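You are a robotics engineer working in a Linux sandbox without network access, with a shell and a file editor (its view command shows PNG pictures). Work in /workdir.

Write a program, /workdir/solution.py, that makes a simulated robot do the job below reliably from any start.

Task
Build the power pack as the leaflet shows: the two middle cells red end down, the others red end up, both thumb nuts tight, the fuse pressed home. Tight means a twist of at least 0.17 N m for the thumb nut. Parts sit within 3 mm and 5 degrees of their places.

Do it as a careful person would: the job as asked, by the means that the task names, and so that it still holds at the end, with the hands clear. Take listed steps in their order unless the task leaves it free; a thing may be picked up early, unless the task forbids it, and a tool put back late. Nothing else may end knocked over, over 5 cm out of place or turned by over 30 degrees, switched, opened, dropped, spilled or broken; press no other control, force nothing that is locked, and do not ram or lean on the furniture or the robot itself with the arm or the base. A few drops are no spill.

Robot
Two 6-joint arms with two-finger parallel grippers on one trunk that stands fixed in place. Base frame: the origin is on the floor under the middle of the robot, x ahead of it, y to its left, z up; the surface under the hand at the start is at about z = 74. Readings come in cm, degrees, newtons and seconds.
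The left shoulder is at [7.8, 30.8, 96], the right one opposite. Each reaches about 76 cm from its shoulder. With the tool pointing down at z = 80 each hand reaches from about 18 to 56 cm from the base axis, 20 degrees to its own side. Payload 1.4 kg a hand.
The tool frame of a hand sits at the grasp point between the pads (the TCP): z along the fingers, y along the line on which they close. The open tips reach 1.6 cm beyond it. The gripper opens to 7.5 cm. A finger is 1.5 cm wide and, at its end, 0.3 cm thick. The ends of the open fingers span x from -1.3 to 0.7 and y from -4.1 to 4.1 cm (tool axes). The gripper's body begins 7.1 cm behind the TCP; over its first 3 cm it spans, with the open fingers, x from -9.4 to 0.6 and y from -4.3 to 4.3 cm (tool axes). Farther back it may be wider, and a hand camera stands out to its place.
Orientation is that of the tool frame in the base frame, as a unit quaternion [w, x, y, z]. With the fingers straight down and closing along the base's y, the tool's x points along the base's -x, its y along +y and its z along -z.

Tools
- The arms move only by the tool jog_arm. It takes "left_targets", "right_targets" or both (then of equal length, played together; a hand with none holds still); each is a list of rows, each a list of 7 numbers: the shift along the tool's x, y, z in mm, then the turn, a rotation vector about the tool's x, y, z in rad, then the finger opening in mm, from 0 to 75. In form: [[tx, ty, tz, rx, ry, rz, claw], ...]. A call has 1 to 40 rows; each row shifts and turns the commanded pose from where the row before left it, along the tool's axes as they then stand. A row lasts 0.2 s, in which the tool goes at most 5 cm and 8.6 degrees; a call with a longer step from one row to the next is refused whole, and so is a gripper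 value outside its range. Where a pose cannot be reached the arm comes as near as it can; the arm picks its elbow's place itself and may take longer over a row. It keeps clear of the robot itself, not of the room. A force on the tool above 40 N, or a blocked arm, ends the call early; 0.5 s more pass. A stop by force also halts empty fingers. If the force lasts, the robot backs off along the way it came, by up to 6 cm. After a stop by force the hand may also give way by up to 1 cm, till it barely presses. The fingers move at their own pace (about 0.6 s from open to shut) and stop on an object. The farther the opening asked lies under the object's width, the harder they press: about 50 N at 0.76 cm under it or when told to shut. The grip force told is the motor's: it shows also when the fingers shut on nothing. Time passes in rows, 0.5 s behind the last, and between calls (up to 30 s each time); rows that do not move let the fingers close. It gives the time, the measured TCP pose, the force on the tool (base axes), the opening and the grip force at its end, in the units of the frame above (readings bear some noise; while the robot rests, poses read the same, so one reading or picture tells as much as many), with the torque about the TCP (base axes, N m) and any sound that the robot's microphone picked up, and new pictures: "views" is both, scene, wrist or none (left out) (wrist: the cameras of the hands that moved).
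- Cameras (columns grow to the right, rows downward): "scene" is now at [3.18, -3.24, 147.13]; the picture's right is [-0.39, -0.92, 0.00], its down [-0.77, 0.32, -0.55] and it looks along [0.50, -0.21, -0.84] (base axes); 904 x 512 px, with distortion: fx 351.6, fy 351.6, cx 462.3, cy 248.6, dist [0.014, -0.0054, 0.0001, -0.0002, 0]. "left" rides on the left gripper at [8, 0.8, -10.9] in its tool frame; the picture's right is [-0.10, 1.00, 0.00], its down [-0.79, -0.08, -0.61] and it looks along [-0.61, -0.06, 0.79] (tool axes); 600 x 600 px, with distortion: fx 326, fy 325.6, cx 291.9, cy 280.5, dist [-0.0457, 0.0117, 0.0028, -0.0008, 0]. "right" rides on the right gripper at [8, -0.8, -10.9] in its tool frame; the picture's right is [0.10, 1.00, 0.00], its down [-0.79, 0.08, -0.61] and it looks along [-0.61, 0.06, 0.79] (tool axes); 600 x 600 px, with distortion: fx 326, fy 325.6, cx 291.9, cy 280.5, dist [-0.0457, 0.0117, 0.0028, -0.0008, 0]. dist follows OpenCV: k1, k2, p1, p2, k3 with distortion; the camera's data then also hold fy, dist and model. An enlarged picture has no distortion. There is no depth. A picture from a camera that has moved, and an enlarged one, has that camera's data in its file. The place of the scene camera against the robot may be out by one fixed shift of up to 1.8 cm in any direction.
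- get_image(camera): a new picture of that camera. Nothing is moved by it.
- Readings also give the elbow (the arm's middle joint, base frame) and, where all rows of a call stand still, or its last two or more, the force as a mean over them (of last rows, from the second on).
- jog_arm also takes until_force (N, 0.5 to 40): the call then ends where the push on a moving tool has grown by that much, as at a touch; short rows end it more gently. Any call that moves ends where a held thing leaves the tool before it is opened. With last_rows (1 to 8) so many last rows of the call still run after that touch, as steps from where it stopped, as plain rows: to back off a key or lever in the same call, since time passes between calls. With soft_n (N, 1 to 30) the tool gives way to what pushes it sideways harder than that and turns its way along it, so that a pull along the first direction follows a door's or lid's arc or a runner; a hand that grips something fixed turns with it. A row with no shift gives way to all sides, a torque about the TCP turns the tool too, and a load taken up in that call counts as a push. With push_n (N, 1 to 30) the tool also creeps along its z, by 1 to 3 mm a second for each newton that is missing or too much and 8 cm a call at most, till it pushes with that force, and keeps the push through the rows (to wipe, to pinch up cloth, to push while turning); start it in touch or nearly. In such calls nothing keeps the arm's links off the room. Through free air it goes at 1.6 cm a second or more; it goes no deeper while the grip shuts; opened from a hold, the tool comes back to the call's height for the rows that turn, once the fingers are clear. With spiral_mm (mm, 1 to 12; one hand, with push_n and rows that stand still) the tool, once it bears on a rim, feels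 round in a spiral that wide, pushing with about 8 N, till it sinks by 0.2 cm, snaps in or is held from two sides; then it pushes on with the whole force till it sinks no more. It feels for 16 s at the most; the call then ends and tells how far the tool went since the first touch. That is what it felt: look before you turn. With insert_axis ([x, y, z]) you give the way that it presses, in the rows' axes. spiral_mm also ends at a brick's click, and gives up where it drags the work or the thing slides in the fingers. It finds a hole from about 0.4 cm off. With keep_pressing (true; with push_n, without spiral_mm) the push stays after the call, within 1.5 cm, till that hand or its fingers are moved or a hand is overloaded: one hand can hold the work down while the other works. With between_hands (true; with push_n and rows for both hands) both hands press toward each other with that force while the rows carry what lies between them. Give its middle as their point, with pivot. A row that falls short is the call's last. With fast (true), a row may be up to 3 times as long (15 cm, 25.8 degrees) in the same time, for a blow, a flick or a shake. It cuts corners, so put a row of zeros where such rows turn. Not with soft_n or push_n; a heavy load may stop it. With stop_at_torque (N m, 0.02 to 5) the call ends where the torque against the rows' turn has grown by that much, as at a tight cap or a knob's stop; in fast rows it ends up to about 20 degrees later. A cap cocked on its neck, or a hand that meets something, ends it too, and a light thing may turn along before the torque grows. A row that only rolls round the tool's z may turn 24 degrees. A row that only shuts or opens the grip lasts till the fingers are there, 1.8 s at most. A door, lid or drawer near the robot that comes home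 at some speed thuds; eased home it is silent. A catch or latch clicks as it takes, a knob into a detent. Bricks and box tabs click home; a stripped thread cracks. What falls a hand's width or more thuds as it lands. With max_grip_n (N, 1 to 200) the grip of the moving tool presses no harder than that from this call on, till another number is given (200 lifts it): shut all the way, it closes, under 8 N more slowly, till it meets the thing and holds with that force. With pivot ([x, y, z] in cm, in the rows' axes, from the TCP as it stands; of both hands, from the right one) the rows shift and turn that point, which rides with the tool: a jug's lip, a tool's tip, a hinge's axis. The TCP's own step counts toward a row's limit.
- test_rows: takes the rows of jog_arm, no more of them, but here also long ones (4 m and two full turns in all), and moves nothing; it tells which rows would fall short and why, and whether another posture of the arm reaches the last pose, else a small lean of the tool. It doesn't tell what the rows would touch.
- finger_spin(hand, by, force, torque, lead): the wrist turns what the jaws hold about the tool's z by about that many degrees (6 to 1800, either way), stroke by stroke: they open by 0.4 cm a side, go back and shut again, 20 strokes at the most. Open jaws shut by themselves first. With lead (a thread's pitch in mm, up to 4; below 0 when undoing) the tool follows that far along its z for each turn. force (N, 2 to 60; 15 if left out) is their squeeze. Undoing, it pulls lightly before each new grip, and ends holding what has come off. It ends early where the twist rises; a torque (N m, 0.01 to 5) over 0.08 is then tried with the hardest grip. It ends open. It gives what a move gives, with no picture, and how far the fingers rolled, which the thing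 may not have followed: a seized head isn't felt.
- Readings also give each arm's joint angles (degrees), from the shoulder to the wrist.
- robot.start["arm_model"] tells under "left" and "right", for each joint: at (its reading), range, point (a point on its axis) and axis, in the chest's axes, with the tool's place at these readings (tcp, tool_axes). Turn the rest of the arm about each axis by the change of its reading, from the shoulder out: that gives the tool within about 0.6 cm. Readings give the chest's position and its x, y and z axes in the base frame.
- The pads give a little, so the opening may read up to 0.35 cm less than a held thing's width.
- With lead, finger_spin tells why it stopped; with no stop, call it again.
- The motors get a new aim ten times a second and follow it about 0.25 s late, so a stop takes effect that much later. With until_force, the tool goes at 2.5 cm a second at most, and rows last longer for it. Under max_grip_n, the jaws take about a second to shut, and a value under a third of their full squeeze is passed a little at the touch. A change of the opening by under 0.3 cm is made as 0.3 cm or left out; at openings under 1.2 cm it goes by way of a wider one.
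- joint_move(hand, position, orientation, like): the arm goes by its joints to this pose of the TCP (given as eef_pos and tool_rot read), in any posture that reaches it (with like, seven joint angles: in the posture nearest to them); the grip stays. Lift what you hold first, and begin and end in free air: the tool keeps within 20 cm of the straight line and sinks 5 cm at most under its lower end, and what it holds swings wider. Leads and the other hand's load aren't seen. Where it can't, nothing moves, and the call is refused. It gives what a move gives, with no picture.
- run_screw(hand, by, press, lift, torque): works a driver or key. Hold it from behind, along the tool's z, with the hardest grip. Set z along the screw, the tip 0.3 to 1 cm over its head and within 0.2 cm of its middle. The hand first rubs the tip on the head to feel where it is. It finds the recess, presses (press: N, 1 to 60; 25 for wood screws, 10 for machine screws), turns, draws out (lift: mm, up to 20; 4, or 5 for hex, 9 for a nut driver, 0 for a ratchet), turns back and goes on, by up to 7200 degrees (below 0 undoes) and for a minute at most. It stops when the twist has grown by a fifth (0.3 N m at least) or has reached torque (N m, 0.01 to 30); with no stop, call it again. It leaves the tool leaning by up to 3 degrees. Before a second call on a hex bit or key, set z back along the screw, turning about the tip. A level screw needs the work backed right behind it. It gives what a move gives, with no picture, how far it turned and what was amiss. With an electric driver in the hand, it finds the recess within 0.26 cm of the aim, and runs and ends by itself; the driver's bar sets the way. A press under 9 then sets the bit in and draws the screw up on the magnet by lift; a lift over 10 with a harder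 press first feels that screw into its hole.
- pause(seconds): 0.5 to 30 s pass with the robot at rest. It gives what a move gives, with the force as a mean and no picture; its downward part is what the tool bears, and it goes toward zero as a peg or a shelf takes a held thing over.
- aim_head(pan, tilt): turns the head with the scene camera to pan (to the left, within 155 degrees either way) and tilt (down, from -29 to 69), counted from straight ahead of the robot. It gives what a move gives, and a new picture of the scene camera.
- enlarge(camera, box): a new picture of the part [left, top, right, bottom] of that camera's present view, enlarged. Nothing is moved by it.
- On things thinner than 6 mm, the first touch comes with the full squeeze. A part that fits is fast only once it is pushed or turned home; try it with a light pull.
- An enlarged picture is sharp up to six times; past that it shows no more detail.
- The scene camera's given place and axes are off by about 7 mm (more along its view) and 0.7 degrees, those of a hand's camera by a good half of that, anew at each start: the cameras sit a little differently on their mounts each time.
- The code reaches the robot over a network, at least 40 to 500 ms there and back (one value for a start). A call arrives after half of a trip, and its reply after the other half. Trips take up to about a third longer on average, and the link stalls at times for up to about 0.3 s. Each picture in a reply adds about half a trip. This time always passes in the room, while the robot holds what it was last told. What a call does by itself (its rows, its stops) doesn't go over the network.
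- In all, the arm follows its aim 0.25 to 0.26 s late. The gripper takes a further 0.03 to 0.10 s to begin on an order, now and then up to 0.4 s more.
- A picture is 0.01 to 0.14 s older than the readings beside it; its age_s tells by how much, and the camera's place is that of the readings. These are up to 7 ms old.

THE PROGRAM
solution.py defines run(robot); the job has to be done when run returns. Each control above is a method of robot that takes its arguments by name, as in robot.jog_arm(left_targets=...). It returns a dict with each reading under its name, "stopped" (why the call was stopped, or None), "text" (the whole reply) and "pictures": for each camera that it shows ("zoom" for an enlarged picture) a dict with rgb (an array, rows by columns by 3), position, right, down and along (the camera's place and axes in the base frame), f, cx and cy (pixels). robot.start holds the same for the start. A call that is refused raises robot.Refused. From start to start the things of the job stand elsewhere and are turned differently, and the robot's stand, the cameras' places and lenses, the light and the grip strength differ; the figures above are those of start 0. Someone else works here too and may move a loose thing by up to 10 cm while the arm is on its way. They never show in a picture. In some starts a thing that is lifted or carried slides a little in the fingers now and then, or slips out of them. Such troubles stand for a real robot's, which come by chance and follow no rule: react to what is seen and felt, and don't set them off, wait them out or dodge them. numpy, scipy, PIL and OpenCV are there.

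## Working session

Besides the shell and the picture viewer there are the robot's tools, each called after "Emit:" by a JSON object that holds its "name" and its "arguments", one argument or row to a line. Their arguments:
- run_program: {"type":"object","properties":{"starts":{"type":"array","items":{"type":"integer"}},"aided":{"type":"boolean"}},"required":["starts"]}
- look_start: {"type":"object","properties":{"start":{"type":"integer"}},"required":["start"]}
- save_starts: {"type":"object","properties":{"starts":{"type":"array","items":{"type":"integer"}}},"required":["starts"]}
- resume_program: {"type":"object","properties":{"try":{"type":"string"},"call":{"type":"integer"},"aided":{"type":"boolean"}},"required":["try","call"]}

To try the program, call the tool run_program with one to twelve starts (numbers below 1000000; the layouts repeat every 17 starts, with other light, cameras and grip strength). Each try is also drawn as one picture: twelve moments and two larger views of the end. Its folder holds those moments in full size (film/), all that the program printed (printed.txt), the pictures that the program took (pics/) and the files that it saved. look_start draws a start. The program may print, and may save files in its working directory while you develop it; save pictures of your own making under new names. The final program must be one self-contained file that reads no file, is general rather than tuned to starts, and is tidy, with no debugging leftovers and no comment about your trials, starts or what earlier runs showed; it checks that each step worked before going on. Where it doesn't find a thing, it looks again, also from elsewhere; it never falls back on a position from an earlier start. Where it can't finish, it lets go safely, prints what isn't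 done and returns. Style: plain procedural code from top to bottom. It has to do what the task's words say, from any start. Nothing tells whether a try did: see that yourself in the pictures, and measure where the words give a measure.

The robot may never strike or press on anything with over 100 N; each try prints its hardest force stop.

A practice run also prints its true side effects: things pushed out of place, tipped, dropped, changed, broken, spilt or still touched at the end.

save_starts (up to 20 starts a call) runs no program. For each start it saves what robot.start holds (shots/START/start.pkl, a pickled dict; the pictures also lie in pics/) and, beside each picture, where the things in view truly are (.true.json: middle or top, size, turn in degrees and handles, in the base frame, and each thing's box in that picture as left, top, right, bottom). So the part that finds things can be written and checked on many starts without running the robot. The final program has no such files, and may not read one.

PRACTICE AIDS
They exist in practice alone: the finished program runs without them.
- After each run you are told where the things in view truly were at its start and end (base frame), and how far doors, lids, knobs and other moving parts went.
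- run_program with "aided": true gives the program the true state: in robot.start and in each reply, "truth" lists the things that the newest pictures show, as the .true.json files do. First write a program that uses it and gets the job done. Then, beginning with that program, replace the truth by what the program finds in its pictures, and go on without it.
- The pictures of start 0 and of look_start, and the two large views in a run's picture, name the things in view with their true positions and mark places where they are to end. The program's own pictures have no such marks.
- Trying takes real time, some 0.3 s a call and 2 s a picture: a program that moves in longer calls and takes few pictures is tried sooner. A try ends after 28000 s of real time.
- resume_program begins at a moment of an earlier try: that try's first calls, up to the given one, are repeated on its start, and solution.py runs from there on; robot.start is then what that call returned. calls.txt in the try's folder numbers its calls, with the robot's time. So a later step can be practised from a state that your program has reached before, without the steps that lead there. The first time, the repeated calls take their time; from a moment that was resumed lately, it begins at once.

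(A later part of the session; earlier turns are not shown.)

```bash
cd /workdir/dev; cat src/h_plan.py src/i_hand.py
```

```text
# ----------------------------------------------------------------------------- grips

def grips(R, floor, width, leans, flips=(0,), final=False):
    """Ways to hold a part. R has z toward the hand and y along the closing; the fingertips end at the point floor.

    Each grip gives the tool's pose in the part's frame."""
    ways = []
    for flip, lean in itertools.product(flips, leans):
        hand = pointing(flip, lean)
        lowest = min((hand @ (x, 0, TIP))[2] for x in FINGER[0][1:3])
        tool_pose = pose(R, floor) @ pose(hand, (-(hand @ (0, 0, TIP - 0.3))[0], 0, -lowest))
        ways.append(dict(tool=tool_pose, up=R[:, 2], width=width, lean=lean, final=final and -15 < lean < 35,
                         cost=(abs(lean - 4) / 25) ** 2))
    return ways


LEANS = (0, 10, 20, 30, 40, -10, -20, -30)
UPRIGHT, ACROSS = np.eye(3), rz(90)
GRIPS = {
    "base": [dict(g, up=-g["tool"][:3, 2]) for x, y in POSTS
             for g in grips(UPRIGHT, (x, y, 3.3), 1.12, (10, 20, 30, 40), range(30, 390, 60))],
    "cell": grips(UPRIGHT, (0, 0, 4.7), 1.84, LEANS, final=True) + grips(rx(180), (0, 0, 1.8), 1.84, LEANS, final=True)
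            + [g for z in (1.4, 5.1) for g in grips(ry(90), (-0.8, 0, z), 1.84, (0, 20, 40, -20), (0, 180))],
    "frame": grips(UPRIGHT, (0, 0, 0), 5.94, LEANS, final=True),
    "wide cap": grips(UPRIGHT, (0, 0, 0.15), 5.9, LEANS, final=True) + grips(ACROSS, (0, 0, 0.15), 5.2, LEANS),
    "narrow cap": grips(UPRIGHT, (0, 0, 0.15), 5.9, LEANS, final=True) + grips(ACROSS, (0, 0, 0.15), 2.5, LEANS),
    "board": grips(UPRIGHT, (0, 0, 1.85), 1.17, LEANS, (0, 180), True)
             + grips(ACROSS, (0, 0, 1.8), 3.38, LEANS, (0, 180), True),
    "nut": grips(UPRIGHT, (0, 0, 0.25), 2.38, LEANS, final=True),
    "fuse": grips(rx(-90) @ ACROSS, (0, -0.45, 2.0), 2.88, LEANS, (0, 180))
            + grips(UPRIGHT, (0, 0, 2.0), 0.9, (0, 10, 20), final=True),
}
for ways in GRIPS.values():
    for number, way in enumerate(ways):
        way["name"] = number
PLAY = 1.4


def likenesses(kind, T, step=15):
    """The poses at which a part is the same as at T."""
    return [T @ pose(rz(turn)) for turn in range(0, 360, KINDS[kind]["period"] or step)]


# ----------------------------------------------------------------------------- planning

ROBOT_BODY = moved(body_of(ROBOT_PLATE), np.eye(4))


@functools.lru_cache(None)
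def kind_body(kind):
    return body_of([s for s in KINDS[kind]["shape"] if np.ptp(s["corners"][:, 2]) > 0.05])


def other_arm(bench, arm):
    return bench["arms"][arm is bench["arms"][0]]


def without(things, skip):
    return [thing for thing in things if not any(thing is other for other in skip)]


def standing(bench, but=()):
    """The known things that are in no hand, but these."""
    return without(bench["things"], list(but) + [arm["held"] for arm in bench["arms"]])


def obstacles(bench, but=()):
    return [moved(kind_body(thing["kind"]), thing["pose"]) for thing in standing(bench, but)] + [ROBOT_BODY]


def hand_at(T, opening):
    return moved(hand_body(round(min(opening, 7.5), 1)), T)


def arm_bodies(arm, T):
    """The hand at pose T and what it holds."""
    bodies = [hand_at(T, max(arm["width"], arm["claw"]))]
    return bodies + ([moved(kind_body(arm["held"]["kind"]), T @ arm["hold"])] if arm["held"] else [])


def strain(margin):
    """The cost of coming within so many degrees of a joint's limit."""
    return 4 / (min(margin, 25) + 2)


def stance(hand, kind, T, grip, around, play=PLAY, rise=3.5, near=None):
    """The best pose for a hand on a part at T with a grip, its fingers open by play; or None.

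    Gives its cost, the part's pose that fits the grip, and the tool's pose."""
    options = []
    for A in likenesses(kind, T):
        up = A[:3, :3] @ grip["up"]
        if up[2] > 0.75 and room(hand, A @ grip["tool"]) > 2:
            margin = min(room(hand, pose(p=height * up) @ A @ grip["tool"]) for height in (0, rise))
            change = 0 if near is None else np.linalg.norm(difference(near, A @ grip["tool"])[3:])
            options += [(grip["cost"] + strain(margin) + change, A, up)] if margin > 2 and change < 0.7 else []
    best = None
    for cost, A, up in sorted(options, key=lambda option: option[0]):
        if best and cost >= best["cost"]:
            break
        body = hand_at(A @ grip["tool"], grip["width"] + play)
        space = gap(body, around, 1.2) if body["low"][2] > TABLE - 0.15 else 0
        if space > 0.1 and gap(moved(body, pose(p=rise * up)), around, 1.0) > 0.1:
            cost += 0.25 / space
            if not best or cost < best["cost"]:
                best = dict(cost=cost, hand=hand, grip=grip, part=A, tool=A @ grip["tool"], up=up)
    return best


@functools.lru_cache(None)
def meetings(kind, giver, give, take):
    """The easiest poses at which a part can pass from one hand's grip to the other's. The grips are told by name."""
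    give, take, taker = GRIPS[kind][give], GRIPS[kind][take], OTHER[giver]
    holding, options = hand_at(give["tool"], give["width"] + 0.8), []
    turns = [turn for turn in likenesses(kind, np.eye(4), 30)
             if all(gap(hand_at(pose(p=back * turn[:3, :3] @ take["up"]) @ turn @ take["tool"], take["width"] + PLAY),
                        [holding], 1) > 0.45 for back in (0, 1.5, 3))]
    for x, swing, dip, roll in itertools.product((29, 35), (-30, -10, 10, 30), (-10, 5, 20, 40), range(0, 360, 30)):
        A = pose(rz(swing + 90 * SIDE[taker]) @ ry(90 + dip) @ rz(roll), (x, 0, TABLE + 16))
        margin = room(giver, A)
        for turn in turns if margin > 8 else ():
            T = A @ inv(give["tool"])
            options.append((min(margin, room(taker, T @ turn @ take["tool"])), T, turn))
    return sorted((option for option in options if option[0] > 8), key=lambda option: -option[0])[:12]


def meeting(kind, giver, give, take, around):
    """Where two hands can pass a part from the grip give to the grip take, or None."""
    for _, T, turn in meetings(kind, giver, give["name"], take["name"]):
        for lift in (-3, 0, 3, 6, 9):
            P = pose(p=lift * UP) @ T
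            back = pose(p=3 * (P @ turn)[:3, :3] @ take["up"])
            poses = [(giver, P @ give["tool"])] + [(OTHER[giver], A @ P @ turn @ take["tool"]) for A in (np.eye(4), back)]
            margin = min(room(hand, A) for hand, A in poses)
            if margin > 7 and all(body["low"][2] > TABLE + 3 and gap(body, around) > 2.5
                                  for body in (hand_at(A, 5) for _, A in poses)):
                return dict(part=P, turn=turn, take=take, cost=3 * strain(margin))
    return None


def onward(job, hand, grip):
    """How a part gets to its seat from a grip of a hand: by this hand, or passed to the other. None if neither."""
    key = (hand, grip["name"])
    if key not in job["ways"]:
        way = next((s for s in job["seatings"] if s["hand"] == hand and s["grip"] is grip), None)
        takers = [s for s in job["seatings"] if s["hand"] != hand and s["grip"]["up"] @ grip["up"] < 0.5]
        for seating in takers if not way and job["kind"] in ("cell", "fuse") else ():
            if not way or 3.3 + seating["cost"] < way["cost"]:
                place = meeting(job["kind"], hand, grip, seating["grip"], job["around"])
                if place and (not way or 3 + seating["cost"] + place["cost"] < way["cost"]):
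                    way = dict(cost=3 + seating["cost"] + place["cost"], meeting=place)
        job["ways"][key] = way
    return job["ways"][key]


def make_job(bench, kind, goal, rise):
    """What is to be planned for a part that belongs at goal: all ways to hold it there, the best first."""
    around = obstacles(bench)
    seatings = [stance(hand, kind, goal, grip, around, 0.6, rise) for hand in SIDE for grip in GRIPS[kind] if grip["final"]]
    return dict(kind=kind, around=around, ways={}, seatings=sorted(filter(None, seatings), key=lambda s: s["cost"]))


def best_pick(kind, T, around, job=None):
    """The best way to pick up a part at T, with what follows for the job counted in; or None."""
    picks = filter(None, (stance(hand, kind, T, grip, around) for hand in SIDE for grip in GRIPS[kind]))
    best = None
    for pick in sorted(picks, key=lambda p: p["cost"]):
        if best and pick["cost"] >= best["total"]:
            break
        way = job and onward(job, pick["hand"], pick["grip"])
        pick.update(total=pick["cost"] + (way["cost"] if way else 8 if job else 0), leads_on=bool(way))
        best = min(best or pick, pick, key=lambda p: p["total"])
    return best


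def free_ground(bench, but=()):
    """A map of how far each place on the table is from anything else, in cm."""
    taken = 1 - bench["bare"]
    for thing in standing(bench, but):
        footprint(corners_of(shape_of(thing), thing["pose"]), taken)
    taken[:, :int((20 - MAP_CORNER[0]) * MAP_SCALE)] = 1
    return cv2.distanceTransform(1 - (taken | bench["reserved"]), cv2.DIST_L2, 5) / MAP_SCALE


def on_map(chart, points):
    index = ((np.asarray(points)[..., :2] - MAP_CORNER) * MAP_SCALE).round().astype(int).clip(0, np.subtract(MAP_SIZE, 1))
    return chart[index[..., 1], index[..., 0]]


def resting_place(bench, arm, job=None):
    """Where to put down what a hand holds: near by, with room around it, and so that the job can go on from there."""
    part, grip, here = arm["held"], arm["grip"], tool(arm)[:3, 3]
    kind, around, free = part["kind"], obstacles(bench), free_ground(bench)
    flat = max((way["pose"] @ pose(rz(turn)) for way in KINDS[kind]["ways"] for turn in (0, 180)),
               key=lambda T: (T[:3, :3] @ grip["up"])[2].round(2))
    points = move_points(pose(flat[:3, :3]), kind_body(kind)["points"])
    points -= np.r_[(points.min(0) + points.max(0))[:2] / 2, 0]
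    offset = points[0] - flat[:3, :3] @ kind_body(kind)["points"][0] + (0, 0, TABLE - points[:, 2].min())
    places = np.array(list(itertools.product(np.arange(24, 60, 1.5), np.arange(-42, 42, 1.5), [0])))
    reaches = np.array([np.hypot(places[:, 0] - 6, places[:, 1] - 30 * side) for side in (-1, 1)])
    costs = (np.hypot(*(places - here)[:, :2].T) / 40 + np.maximum(reaches.min(0) - 40, 0) / 4
             + np.maximum(reaches.max(0) - 44, 0) / (8 if job else 60) + 4 / np.clip(on_map(free, places), 0.1, 8))
    best, tried = None, []
    for k in np.argsort(costs):
        if len(tried) == 10 or (best and best["leads_on"] and len(tried) > 1):
            break
        yaws = [yaw for yaw in range(0, 360 if KINDS[kind]["period"] or flat[2, 2] ** 2 < 0.5 else 1, 20)
                if on_map(free, points[::5] @ rz(yaw).T + places[k]).min() > 1.8]
        if not yaws or any(np.linalg.norm(places[k] - p) < 5 for p in tried):
            continue
        tried.append(places[k])
        puts = [stance(arm["hand"], kind, pose(rz(yaw), places[k]) @ pose(flat[:3, :3], offset), grip, around)
                for yaw in yaws]
        for put in sorted(filter(None, puts), key=lambda s: s["cost"])[::1 if job else 99]:
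            again = best_pick(kind, put["part"], around, job)
            if again:
                put.update(total=costs[k] + put["cost"] + again["total"], leads_on=again["leads_on"] or not job)
                best = min(best or put, put, key=lambda s: s["total"])
    return best


def raised(hand, q, height):
    """Joint angles near q with the tool at no less than this height, drawn in as far as the reach asks."""
    T = forward(hand, q)
    inward = unit(np.array([6 - T[0, 3], 30 * SIDE[hand] - T[1, 3], 0]))
    for pull in range(0, 16, 2):
        A = pose(p=max(height - T[2, 3], 0) * UP + pull * inward) @ T
        if room(hand, A) > 1:
            return inverse(hand, A)
    return q + (0, -max(height - T[2, 3], 0), 0, 0, 0, 0)


def route(bench, arm, goal):
    """Joint angles along a way to the joint angles goal that keeps the hand and its load off everything."""
    hand, other = arm["hand"], other_arm(bench, arm)
    around = obstacles(bench) + arm_bodies(other, tool(other))

    def clearance(T):
        return min(min(gap(body, around), body["low"][2] - TABLE) for body in arm_bodies(arm, T))

    ends = [(T[:3, 3], clearance(T)) for T in (tool(arm), forward(hand, goal))]
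    best = (-np.inf, None)
    for height, home in [(h, ()) for h in (0, 8, 12, 16, 20, 25, 30)] + [(h, (park_pose(hand),)) for h in (0, 16, 24)]:
        corners = np.array([arm["q"], raised(hand, arm["q"], TABLE + height), *home, raised(hand, goal, TABLE + height), goal])
        for _ in range(2):
            cut = np.stack([0.8 * corners[:-1] + 0.2 * corners[1:], 0.2 * corners[:-1] + 0.8 * corners[1:]], 1)
            corners = np.r_[corners[:1], cut.reshape(-1, 6), corners[-1:]]
        path = [q for a, b in zip(corners, corners[1:]) if abs(a - b).max() > 1e-6 for q in between(a, b)] or [goal]
        spare = 0.0
        for q in path:
            T = forward(hand, q)
            needed = min(2.4, *(room_there - 0.2 + 0.25 * np.linalg.norm(T[:3, 3] - place) for place, room_there in ends))
            spare = min(spare, clearance(T) - needed)
            if spare < best[0]:
                break
        best = max(best, (spare, path), key=lambda option: option[0])
        if spare == 0:
            break
    need(best[0] > -1.6, "there is no free way for the %s hand" % hand)
    return best[1]


# ----------------------------------------------------------------------------- moving about

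def move(arm, path, speed, **options):
    stopped = drive(arm, paced(arm, path, speed), **options)
    need(not stopped, "the %s hand was stopped: %s" % (arm["hand"], stopped))


def glide(arm, T, speed=8.0, **options):
    """Moves the tool along a straight line."""
    path = straight(arm["hand"], tool(arm), T)
    need(path, "a move leaves the %s arm's reach" % arm["hand"])
    move(arm, path, speed, **options)


def park(bench, arm):
    if abs(arm["q"] - park_pose(arm["hand"])).max() > 4:
        move(arm, route(bench, arm, park_pose(arm["hand"])), 24)


def travel(bench, arm, T, alone=True):
    """Takes a hand to a pose through free air, by itself unless the other hand is to stay."""
    need(room(arm["hand"], T) > -1, "a place is out of the %s arm's reach" % arm["hand"])
    if alone:
        park(bench, other_arm(bench, arm))
    move(arm, route(bench, arm, inverse(arm["hand"], T)), 24)


def lifted(T, height, up=UP):
    return pose(p=height * up) @ T


# ----------------------------------------------------------------------------- close looks

def company(bench, but=()):
    """All known things but these, with the poses of the held ones brought up to date."""
    for arm in bench["arms"]:
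        if arm["held"]:
            arm["held"]["pose"] = tool(arm) @ arm["hold"]
    return without(bench["things"], but)


def forget(bench, thing):
    bench["things"] = without(bench["things"], [thing])


def close_look(bench, arm, things, margin):
    """A picture of these things from a hand, in which the other hand is known to be in the way."""
    company(bench)
    picture = look(arm, np.concatenate([corners_of(shape_of(thing), thing["pose"]) for thing in things]), margin)
    other = other_arm(bench, arm)
    if np.linalg.norm(tool(other)[:3, 3] - tool(arm)[:3, 3]) < 25:
        picture["own"] += placed(hand_outline(round(other["width"], 1)), inv(picture["frame"]) @ tool(other))
    return picture


def locate(bench, picture, thing, reach):
    """Finds a thing on the table again, within reach of where it was. Tells whether it is there."""
    kind = thing["kind"]
    turns = (0, -7, 7) if KINDS[kind]["period"] or thing["pose"][2, 2] ** 2 < 0.5 else (0,)
    T, score = track(picture, shape_of(thing), thing["pose"], turns, reach, company(bench, [thing]),
                     np.maximum(leeway(kind), (1, 1, 0.3, 1.2, 1.2, 1)), slack=0.2)
    if score > 0.55:
        thing["pose"] = T
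    return score > 0.55


def see_hold(bench, arm, picture, margin=0.05):
    """Measures how a part lies between the fingers. A new pose must fit better than the last by margin.

    Tells whether the part is seen."""
    part, hand = arm["held"], tool(arm)
    shape, T, rest = shape_of(part), hand @ arm["hold"], company(bench, [part])
    others = in_sight(picture, T, 8, rest)
    best = (T, fit(picture, shape, T, hand, (1e-3,) * 6, others, (0.1,))[1] + margin)
    if best[1] < 1:
        best = max(best, fit(picture, shape, T, hand, (0.2, 0.15, 0.2, 1, 2.5, 1), others, (0.4, 0.2)), key=lambda f: f[1])
    if best[1] < 0.75:
        slid, score = track(picture, shape, T, (0, -8, 8, -16, 16), 1.5, rest, (0.5, 0.5, 0.15, 1, 1, 6),
                            hand[:3, :3] @ rx(90), 0.15)
        best = max(best, (slid, score - 0.08), key=lambda f: f[1])
    if best[1] > 0.4:
        arm["hold"] = inv(hand) @ best[0]
    return best[1] > 0.4


def check_hold(bench, arm, picture=None, margin=0.05):
    picture = picture or close_look(bench, arm, [arm["held"]], 1.5)
    need(see_hold(bench, arm, picture, margin), "the %s is not seen between the fingers" % arm["held"]["kind"])


def mounted(bench):
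    """The parts that sit on the base."""
    return [thing for thing in bench["things"] if "seat" in thing]


def set_base(bench, T):
    bench["base"]["pose"] = T
    for thing in mounted(bench):
        thing["pose"] = T @ thing["seat"]


def pack(bench):
    return [bench["base"]] + mounted(bench)


def pack_shape(bench):
    return BASE + [s for thing in mounted(bench) for s in placed(shape_of(thing), thing["seat"])]


def see_pack(bench, picture, reach=0.0):
    """Measures the pose of the base with all that sits on it: afresh within reach, or else with care from the last."""
    T, shape, rest = bench["base"]["pose"], pack_shape(bench), company(bench, pack(bench))
    found, score = fit(picture, shape, T, T @ pose(p=5 * UP), (0.2, 0.2, 0.15, 0.5, 0.5, 0.8) if not reach
                       else (0.6, 0.6, 0.4, 1.5, 1.5, 3), in_sight(picture, T, 11, rest), (max(reach / 4, 0.3), 0.2))
    if score < 0.7 and reach:
        found, score = max((found, score), track(picture, shape, T, (0, -6, 6), reach, rest, (1, 1, 0.4, 1.5, 1.5, 5)),
                           key=lambda f: f[1])
    need(score >= 0.5 or not reach, "the base is not where it was")
    if score >= 0.5:
        set_base(bench, found)


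# ----------------------------------------------------------------------------- picking up and putting down

def grasp(arm, part, grip, T, up, rise):
    """Comes onto a part along up, to tool pose T, and shuts the fingers on it."""
    for height in (rise, 2.0):
        above = lifted(T, height, up)
        if np.linalg.norm(np.cross(tool(arm)[:3, 3] - above[:3, 3], up)) > 0.25 or height < rise:
            glide(arm, above)
        glide(arm, T, 6, free=False)
        miss = difference(tool(arm), T)
        if (abs(miss[:3]) < (0.25, 0.35, 0.25)).all():
            break
    need(abs(miss[:3]).max() < 0.5, "the fingers do not get round the %s" % part["kind"])
    set_fingers(arm, 0)
    if not -0.45 < arm["width"] - grip["width"] < 0.25:
        set_fingers(arm, grip["width"] + PLAY)
        glide(arm, lifted(tool(arm), rise, up))
        raise Trouble("the fingers did not shut on the %s" % part["kind"])
    offset = difference(tool(arm), T) * (1, 0, 1, 0, 1, 0)
    arm.update(held=part, grip=grip, hold=nudge(np.eye(4), offset) @ inv(grip["tool"]))


def release(arm, up, rise, play=PLAY):
    """Opens the fingers and draws them off along up."""
    arm["held"] = None
    set_fingers(arm, arm["grip"]["width"] + play)
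    glide(arm, lifted(tool(arm), rise, up), 7)


def pick_up(bench, part, plan):
    """Picks up a part from the table as planned, after a close look at it and at what is next to it."""
    arm, grip, kind = bench["arms"][plan["hand"] == "left"], plan["grip"], part["kind"]
    arm["claw"] = min(grip["width"] + PLAY, 7.5)
    travel(bench, arm, lifted(plan["tool"], 3.5, plan["up"]))
    near = [thing for thing in standing(bench, [part] + pack(bench)) if thing["kind"] != "leaflet"
            and gap(hand_at(plan["tool"], arm["claw"]), [moved(kind_body(thing["kind"]), thing["pose"])]) < 1.5]
    picture = close_look(bench, arm, [part], 3.5)
    if not locate(bench, picture, part, 2.0):
        forget(bench, part)
        raise Trouble("the %s is not where it was" % kind)
    for thing in near:
        locate(bench, picture, thing, 1.2)
    fresh = stance(arm["hand"], kind, part["pose"], grip, obstacles(bench, [part]), near=plan["tool"])
    need(fresh, "there is no room for the fingers round the %s" % kind)
    grasp(arm, part, grip, fresh["tool"], fresh["up"], 3.5)
    glide(arm, lifted(tool(arm), 4.5 if part["pose"][2, 3] > TABLE + 4 else 3.0), 7)
    check_hold(bench, arm, margin=-0.05)
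    return arm


def put_down(bench, arm, job=None):
    """Sets what a hand holds on a free spot of the table."""
    part, put = arm["held"], resting_place(bench, arm, job)
    need(put, "there is no place to put the %s down" % part["kind"])
    travel(bench, arm, lifted(put["part"], 2.0) @ inv(arm["hold"]))
    see_hold(bench, arm, close_look(bench, arm, [part], 1.5))
    glide(arm, lifted(put["part"], -0.25) @ inv(arm["hold"]), 4, free=False)
    part["pose"] = pose(put["part"][:3, :3], (tool(arm) @ arm["hold"])[:3, 3])
    release(arm, UP, 3.5)


def hand_over(bench, giver, place):
    """Passes a part to the other hand, which takes it from another side."""
    taker, part, take = other_arm(bench, giver), giver["held"], place["take"]
    travel(bench, giver, place["part"] @ inv(giver["hold"]))
    check_hold(bench, giver)
    taker["claw"] = take["width"] + PLAY
    T = tool(giver) @ giver["hold"] @ place["turn"]
    travel(bench, taker, T @ lifted(take["tool"], 3.5, take["up"]), alone=False)
    picture = close_look(bench, taker, [part], 2.5)
    T, score = track(picture, shape_of(part), T, (0,), 1.5, [], (0.6, 0.6, 0.3, 0.5, 0.5, 0.5), picture["frame"][:3, :3], 0.15)
    need(score > 0.5, "the %s hand does not see the %s that it is to take" % (taker["hand"], part["kind"]))
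    grasp(taker, part, take, T @ take["tool"], T[:3, :3] @ take["up"], 3.5)
    release(giver, (tool(giver) @ giver["hold"])[:3, :3] @ giver["grip"]["up"], 4.0)
    park(bench, giver)
    return taker
```

```bash
cd /workdir/dev; cat src/j_build.py src/l_base.py src/m_run.py
```

```text
# ----------------------------------------------------------------------------- the leaflet's steps
# For each part: its seat on the base, how far above that it first touches, how high it is brought in,
# and for a close fit, how far from its middle that fit lies. A nut's seat is where its thread begins to bite.

def make_step(name, kind, at, entry, rise, span=None, R=None):
    return dict(name=name, kind=kind, seat=pose(R, at), entry=entry, rise=rise, span=span)


STEPS = [make_step("middle cell %d" % (k + 1), "cell", (*at, 7.7), 1.35, 7.5, R=rx(180)) for k, at in enumerate(SOCKETS[:2])]
STEPS += [make_step("outer cell %d" % (k + 1), "cell", (*at, 1.2), 1.35, 7.5) for k, at in enumerate(SOCKETS[2:])]
STEPS += [make_step("spacer frame", "frame", (0, 0, 6.25), 3.65, 5.2, POST),
          make_step("wide cap", "wide cap", (-COLUMN / 2, 0, 7.05), 0.65, 3.8, 3),
          make_step("narrow cap", "narrow cap", (COLUMN, 0, 7.05), 0.65, 3.8, 3),
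          make_step("board", "board", (0, 0, 7.05), 2.85, 4.4, POST)]
STEPS += [make_step("thumb nut %d" % (k + 1), "nut", (*at, 9.25), 0.65, 2.9, 0.1) for k, at in enumerate(POSTS)]
STEPS += [make_step("fuse", "fuse", (0, 0, 8.85), 1.07, 3.4, 1.3)]
SHIFTS = [(0, 0)] * 2 + [r * rz(turn)[:2, 0] for r in (0.08, 0.15) for turn in (0, 180, 90, 270, 45, 225)]


def loose(bench, kind):
    return [thing for thing in standing(bench) if thing["kind"] == kind and "seat" not in thing]


def holder(bench):
    """The arm that holds something, or None."""
    return next((arm for arm in bench["arms"] if arm["held"]), None)


def fetch(bench, step):
    """Gets a part for a step into a grip from which it can be seated. Gives the arm and its seating."""
    kind, arm = step["kind"], holder(bench)
    if arm and arm["held"]["kind"] != kind:
        arm = put_down(bench, arm)
    if not arm and not loose(bench, kind):
        hunt(bench, [kind])
    job = make_job(bench, kind, bench["base"]["pose"] @ step["seat"], step["rise"])
    need(job["seatings"], "no hand can reach the place of the %s" % step["name"])
    for _ in range(8):
        way = arm and onward(job, arm["hand"], arm["grip"])
        if way and "meeting" in way:
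            arm = hand_over(bench, arm, way["meeting"])
        elif way:
            return arm, way
        elif arm:
            arm = put_down(bench, arm, job)
        else:
            picks = [(best_pick(kind, part["pose"], obstacles(bench, [part]), job), part) for part in loose(bench, kind)]
            picks = [(plan, part) for plan, part in picks if plan]
            need(picks, "no %s can be picked up" % kind)
            plan, part = min(picks, key=lambda pick: pick[0]["total"])
            arm = pick_up(bench, part, plan)
    raise Trouble("the %s does not get into a grip that fits its place" % kind)


def height_over(bench, arm, seat):
    return (inv(bench["base"]["pose"]) @ tool(arm) @ arm["hold"])[2, 3] - seat[2, 3]


def over(bench, arm, seat, height, shift=(0, 0)):
    """The tool's pose that has the held part at this height over its seat."""
    return bench["base"]["pose"] @ pose(p=(*shift, height)) @ seat @ inv(arm["hold"])


def sight(bench, arm, reach=0.0):
    """Measures the held part and the pack in one picture."""
    picture = close_look(bench, arm, [arm["held"], bench["base"]], 0.5 + reach)
    check_hold(bench, arm, picture)
    see_pack(bench, picture, reach)


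def bring(bench, arm, step, seating):
    """Brings the held part over its seat, looking past it at the pack on the way. Gives the seat that suits the grip."""
    seat = min(likenesses(step["kind"], step["seat"], 5),
               key=lambda A: np.linalg.norm(difference(bench["base"]["pose"] @ A, seating["part"])[3:]))
    aside = 8 if step["kind"] in ("frame", "wide cap", "board") else 0
    views = [over(bench, arm, seat, step["rise"]) @ pose(p=(0, y, 0)) for y in (-aside, aside)]
    travel(bench, arm, max(views, key=lambda T: room(arm["hand"], T) - 0.01 * T[0, 3]))
    sight(bench, arm, 2.0)
    need(gap(hand_at(over(bench, arm, seat, 0), arm["width"] + 0.4), obstacles(bench)) > -0.1,
         "the %s has slid too far in the fingers" % step["kind"])
    glide(arm, over(bench, arm, seat, step["rise"]))
    return seat


def enter(bench, arm, step, seat, shift):
    """Lines the held part up just over where it first touches, and lowers it a little. Tells whether it went in."""
    entry = step["entry"]
    if step["span"]:
        hover(arm, over(bench, arm, seat, entry, shift), 0.6)
        for tries in range(7):
            sight(bench, arm)
            goal = over(bench, arm, seat, entry, shift) @ arm["hold"]
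            if not trim(arm, goal, step["span"], 0.055 + 0.008 * tries):
                break
        dip(arm, goal, 0.8)
    else:
        glide(arm, over(bench, arm, seat, entry + 0.5, shift))
        sight(bench, arm)
        glide(arm, over(bench, arm, seat, entry - 0.7, shift), 3, free=False)
    return height_over(bench, arm, seat) < entry - 0.27


def sink(bench, arm, seat):
    """Lowers a part that has gone in, stage by stage. Tells whether it got down to its seat."""
    start = height_over(bench, arm, seat)
    for height in np.linspace(start, -0.25, max(int(start / 1.1), 0) + 2)[1:]:
        glide(arm, over(bench, arm, seat, height), 3, free=False)
        if height_over(bench, arm, seat) > height + 0.55:
            return False
    return True


def push_home(bench, arm, seat):
    """Pushes the fuse in, ever harder once its blades have found the slot. Tells whether they have."""
    goal = inverse(arm["hand"], lifted(tool(arm), -height_over(bench, arm, seat)))
    for force in (2, 10, 18, 27):
        drive(arm, between(arm["q"], goal, 4), free=False, press=force)
        if height_over(bench, arm, seat) > 0.85:
            break
    drive(arm, [arm["q"]], free=False)
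    return height_over(bench, arm, seat) < 0.85


def tamp(bench, arm, part, T, force):
    """Presses with the shut fingertips on the middle of a part that sits too high, at T."""
    corners = corners_of(shape_of(part), T)
    tips = pose(tool(arm)[:3, :3], np.r_[T[:2, 3], corners[:, 2].max()]) @ pose(p=(-0.1, 0, -TIP))
    set_fingers(arm, 0)
    glide(arm, lifted(tips, 1.2))
    for share in (0, 0.35, 0.7, 1):
        drive(arm, between(arm["q"], inverse(arm["hand"], lifted(tips, -0.4)), 4), free=False, press=share * force)
    drive(arm, [arm["q"]], free=False)
    glide(arm, lifted(tips, 3.0))
    set_fingers(arm, arm["grip"]["width"] + PLAY)


def seat_error(bench, arm, part):
    """How far a part on the pack lies from its seat: along the base's axes in cm, and its tilt in degrees."""
    picture = close_look(bench, arm, [bench["base"], part], 1.0)
    see_pack(bench, picture, 1.0)
    T, score = track(picture, shape_of(part), part["pose"], (0,), 0.8, company(bench, [part]), (0.5, 0.5, 0.5, 3, 3, 5), slack=0.15)
    if score < 0.4:
        forget(bench, part)
        raise Trouble("the %s is not seen in its place" % part["kind"])
    tilt = np.degrees(np.linalg.norm(np.cross(T[:3, 2], part["pose"][:3, 2])))
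    return (inv(bench["base"]["pose"]) @ T)[:3, 3] - part["seat"][:3, 3], tilt, T


def seat_part(bench, step):
    """Fetches a step's part, puts it in its place, lets go and looks whether it sits there."""
    arm, seating = fetch(bench, step)
    part, seat = arm["held"], bring(bench, arm, step, seating)
    for shift in SHIFTS:
        entered = enter(bench, arm, step, seat, shift)
        if push_home(bench, arm, seat) if step["kind"] == "fuse" else entered and sink(bench, arm, seat):
            break
        glide(arm, lifted(tool(arm), max(step["entry"] + 0.6 - height_over(bench, arm, seat), 0.8)), 4)
    else:
        raise Trouble("the %s does not go into its place" % step["name"])
    part["seat"] = seat
    set_base(bench, bench["base"]["pose"])
    release(arm, UP, 4.0, 1.0)
    shift, tilt, T = seat_error(bench, arm, part)
    if shift[2] > 0.3 and np.hypot(*shift[:2]) < 0.35 and step["kind"] != "nut":
        tamp(bench, arm, part, T, 27 if step["kind"] == "fuse" else 5)
        shift, tilt, T = seat_error(bench, arm, part)
    if np.hypot(*shift[:2]) > 0.35 or shift[2] > 0.4 or tilt > 6:
        del part["seat"]
        part["pose"] = T
        raise Trouble("the %s does not sit right" % step["name"])


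# ----------------------------------------------------------------------------- drawing the base near

def awkwardness(T):
    """How hard it is for the hands to work on a base at T; nil where all of it lies well within reach."""
    x, y, _ = move_points(T, [(*at, 0) for at in POSTS + SOCKETS]).T
    return max(np.hypot(x - 6, 30 - abs(y)).max() - 42, 0) ** 2 / 4 + max(29 - x.min(), 0) ** 2 / 3


def slide_path(A, B):
    d = difference(A, B)
    n = int(max(np.linalg.norm(d[:3]) / 1.5, np.degrees(abs(d[5])) / 8)) + 1
    return [nudge(A, d * k / n) for k in range(n + 1)]


def plan_slide(bench):
    """The base's poses on the way to the best place for the work, and the parts that lie in that way."""
    start, things = bench["base"]["pose"], standing(bench, pack(bench))
    rim = np.argwhere(cv2.morphologyEx(bench["bare"], cv2.MORPH_GRADIENT, np.ones((2, 2))))[::3, ::-1] / MAP_SCALE + MAP_CORNER
    clouds = [move_points(thing["pose"], kind_body(thing["kind"])["points"])[::3, :2] for thing in things] + [rim]
    points, firsts = np.concatenate(clouds), np.cumsum([0] + [len(cloud) for cloud in clouds[:-1]])
    tolls = np.array([{"board": 2.5, "frame": 1.5}.get(t["kind"], 1) if t["kind"] in GRIPS else 99 for t in things] + [99])

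    def gaps(T):
        return np.minimum.reduceat((abs((points - T[:2, 3]) @ T[:2, :2]) - BASE[0]["corners"].max(0)[:2]).max(1), firsts)

    options, at_start = [], gaps(start)
    for x, y, turn in itertools.product(np.arange(29, 46, 1.5), np.arange(-24, 25, 1.5), (0, -12, 12, -25, 25, -45, 45, -70, 70)):
        T = pose(rz(turn) @ start[:3, :3], (x, y, start[2, 3]))
        options.append((awkwardness(T) + 1.2 + np.linalg.norm(T[:3, 3] - start[:3, 3]) / 20 + (turn / 40) ** 2, T))
    best = (awkwardness(start), [], [])
    for cost, T in sorted(options, key=lambda option: option[0]):
        if cost >= best[0]:
            break
        path = slide_path(start, T)
        hit = np.any([gaps(P) < np.minimum(1.4, at_start - 0.3 + 0.12 * k) for k, P in enumerate(path)], axis=0)
        hit |= gaps(T) < np.where(tolls < 99, 2.0, 0)
        if cost + tolls[hit].sum() < best[0]:
            best = (cost + tolls[hit].sum(), path, [thing for thing, bad in zip(things, hit) if bad])
    return best[1:]


def slide_base(bench, path):
    """Takes the base by a post and slides it over the table, as far along a path as one grip will go."""
    base, around, options = bench["base"], obstacles(bench, pack(bench)), []
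    for hand, grip in itertools.product(SIDE, GRIPS["base"]):
        plan = stance(hand, "base", base["pose"], grip, obstacles(bench), 2.0, 8)
        poses = [T @ grip["tool"] for T in path] if plan else []
        poses = list(itertools.takewhile(lambda T: room(hand, T) > 3 and gap(hand_at(T, 3), around) > 0.8, poses))
        while poses and room(hand, lifted(poses[-1], 8, -poses[-1][:3, 2])) < 1:
            poses.pop()
        if len(poses) > 1:
            options.append((plan["cost"] + strain(min(room(hand, T) for T in poses)) + 3 * (len(path) - len(poses)), plan, len(poses)))
    need(options, "no hand can draw the base nearer")
    _, plan, count = min(options, key=lambda option: option[0])
    arm, grip = bench["arms"][plan["hand"] == "left"], plan["grip"]
    arm["claw"] = grip["width"] + 2.0
    travel(bench, arm, lifted(plan["tool"], 8, plan["up"]))
    see_pack(bench, close_look(bench, arm, [base], 2.0), 2.0)
    grasp(arm, base, grip, base["pose"] @ grip["tool"], plan["up"], 8)
    end = pose(path[count - 1][:3, :3] @ path[0][:3, :3].T @ base["pose"][:3, :3], np.r_[path[count - 1][:2, 3], base["pose"][2, 3]])
    joints = [inverse(arm["hand"], T @ inv(arm["hold"])) for T in slide_path(base["pose"], end)[1:]]
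    stopped = drive(arm, paced(arm, [q for q in joints if q is not None], 4), free=False)
    set_base(bench, level(tool(arm) @ arm["hold"]))
    release(arm, -tool(arm)[:3, 2], 8, 2.0)
    see_pack(bench, close_look(bench, arm, [base], 3.0), 3.0)
    need(not stopped, "the base does not slide")


def shut_in(bench, T):
    """The loose parts that the finished pack at T would keep the hands from."""
    built = [moved(kind_body(step["kind"]), T @ step["seat"]) for step in STEPS[:-1]] + [moved(kind_body("base"), T)]
    near = [thing for thing in standing(bench, pack(bench)) if thing["kind"] in GRIPS
            and np.linalg.norm(thing["pose"][:2, 3] - T[:2, 3]) < 20]
    picks = [best_pick(thing["kind"], thing["pose"], obstacles(bench, [thing] + pack(bench)) + built) for thing in near]
    return [thing for thing, pick in zip(near, picks) if not pick]


def set_aside(bench, parts, T):
    """Moves one of these parts to where it is not in the way, and at hand for a base at T."""
    picks = [(best_pick(part["kind"], part["pose"], obstacles(bench, [part])), part) for part in parts]
    picks = [(plan, part) for plan, part in picks if plan]
    need(picks or holder(bench), "what lies in the way cannot be picked up")
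    arm = holder(bench) or pick_up(bench, *min(picks, key=lambda pick: pick[0]["total"])[::-1])
    step = [step for step in STEPS if step["kind"] == arm["held"]["kind"]][-1]
    put_down(bench, arm, make_job(bench, step["kind"], T @ step["seat"], step["rise"]))


def ready_base(bench):
    """Brings the base to where the hands can work on it, after clearing the way."""
    if not holder(bench):
        hunt(bench, [kind for kind in COUNTS if kind in GRIPS])
    for _ in range(14):
        path, parts = plan_slide(bench)
        end = (path or [bench["base"]["pose"]])[-1]
        parts = parts or shut_in(bench, end)
        bench["reserved"] *= 0
        for T, margin in [(T, 1) for T in path] + [(end, 4)]:
            footprint(move_points(T, prism(outline_box(8.15 + margin, 4.43 + margin), 0, 1, "none", step=9)["corners"]), bench["reserved"])
        if parts or holder(bench):
            set_aside(bench, parts, end)
        elif path:
            slide_base(bench, path)
        else:
            return
    raise Trouble("the base does not get within reach")


# ----------------------------------------------------------------------------- keeping track of the bench

def open_bench(robot, arms):
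    """Parks the arms, calibrates them and the head's camera by the base, and finds all things."""
    for arm in arms:
        move(arm, between(arm["q"], park_pose(arm["hand"])), 20)
    picture = prepare(overview(robot))
    seen = spot(picture, "base", [], table_top(picture), spread=(2, 2, 2, 0.7, 0.7, 8), least=0.6)
    need(seen, "the base is not in sight")
    base = dict(kind="base", pose=calibrate(arms, level(seen[0])))
    bench = dict(robot=robot, arms=arms, base=base, things=[base], head_error=base["pose"] @ inv(seen[0]),
                 reserved=np.zeros(MAP_SIZE[::-1], np.uint8))
    chart_bench(bench, dict(picture, frame=bench["head_error"] @ picture["frame"]))
    return bench


def missing(bench, kinds):
    return [kind for kind in kinds if sum(thing["kind"] == kind for thing in bench["things"]) < COUNTS[kind]]


def hunt(bench, kinds):
    """Looks over the table from both sides with the hands' cameras, until the parts of these kinds are found."""
    for x, y in ((28, -3), (28, 3), (50, -8), (50, 8), (34, -30), (34, 28), (55, -35), (55, 25)):
        arm = bench["arms"][y > 0]
        for q in sighting_poses(arm["hand"], np.array([x, y, TABLE]), 2):
            if not missing(bench, kinds):
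                return
            if gap(hand_at(forward(arm["hand"], q), 7.5), obstacles(bench)) > 2.5:
                arm["claw"] = 7.5
                travel(bench, arm, forward(arm["hand"], q))
                find_missing(bench, hand_picture(arm, 0, 0, np.inf), kinds)


def survey(bench):
    """Looks from the head whether all is where it was, and for what is not."""
    picture = prepare(overview(bench["robot"]))
    picture["frame"] = bench["head_error"] @ picture["frame"]
    shape, rest, T = pack_shape(bench), company(bench, pack(bench)), bench["base"]["pose"]
    found, score = track(picture, shape, T, (0,), 1.0, rest, (1, 1, 0.3, 0.5, 0.5, 3))
    if score < 0.6:
        found, score = max((found, score), track(picture, shape, T, range(-45, 46, 9), 11, [], (1, 1, 0.3, 0.5, 0.5, 5), slack=0.4),
                           key=lambda f: f[1])
    if score > 0.45 and np.linalg.norm(found - T) > 0.6:
        set_base(bench, level(found))
    for thing in standing(bench, pack(bench)):
        if thing["kind"] in COUNTS:
            hidden = len(contour(shape_of(thing), inv(picture["frame"]) @ thing["pose"],
                                 in_sight(picture, thing["pose"], 8, company(bench, [thing])))[0]) < 30
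            if not locate(bench, picture, thing, 1.0) and not hidden:
                forget(bench, thing)
    find_missing(bench, picture, COUNTS)


def clear_hands(bench):
    """Notes what has slipped out of the fingers, lifts the hands off the work and parks them."""
    for arm in bench["arms"]:
        set_fingers(arm, arm["claw"])
        if arm["held"] and arm["width"] < max(arm["grip"]["width"] - 0.7, 0.35):
            forget(bench, arm["held"])
            arm["held"] = None
        if not arm["held"] and arm["claw"] == 0:
            set_fingers(arm, arm["width"] + 1.0)
        if tool(arm)[2, 3] < TABLE + 16:
            T = forward(arm["hand"], raised(arm["hand"], arm["q"], tool(arm)[2, 3] + 6))
            drive(arm, paced(arm, straight(arm["hand"], tool(arm), T) or [inverse(arm["hand"], T)], 6))
    for arm in bench["arms"]:
        park(bench, arm)


def persist(bench, action, *details):
    """Does a piece of the work. After trouble, it takes stock and tries again, with a fresh grip if need be.

    Tells whether it is done."""
    for attempt in range(7):
        try:
            if attempt:
                clear_hands(bench)
                survey(bench)
            if attempt > 1 and holder(bench):
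                put_down(bench, holder(bench))
            action(bench, *details)
            return True
        except (Trouble, bench["robot"].Refused) as trouble:
            print("Trouble:", trouble)
    return False


def let_go(bench):
    """Puts down what is still held, and takes the hands away from the work."""
    for _ in range(3):
        try:
            clear_hands(bench)
            if not holder(bench):
                return
            put_down(bench, holder(bench))
        except (Trouble, bench["robot"].Refused) as trouble:
            print("Trouble:", trouble)


# ----------------------------------------------------------------------------- the job

def run(robot):
    arms, bench = [make_arm(robot, hand) for hand in ("right", "left")], None
    work = [("set up the base", ready_base, ())]
    for step in STEPS:
        work.append(("fit the " + step["name"], seat_part, (step,)))
        work += [("tighten the " + step["name"], tighten, (step,))] * (step["kind"] == "nut")
    for _ in range(3):
        try:
            bench = bench or open_bench(robot, arms)
        except Trouble as trouble:
            print("Trouble:", trouble)
    while bench and work and persist(bench, work[0][1], *work[0][2]):
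        work.pop(0)
    if bench:
        let_go(bench)
    print("Not done: " + ", ".join(name for name, _, _ in work) if work else "The pack is built.")
```

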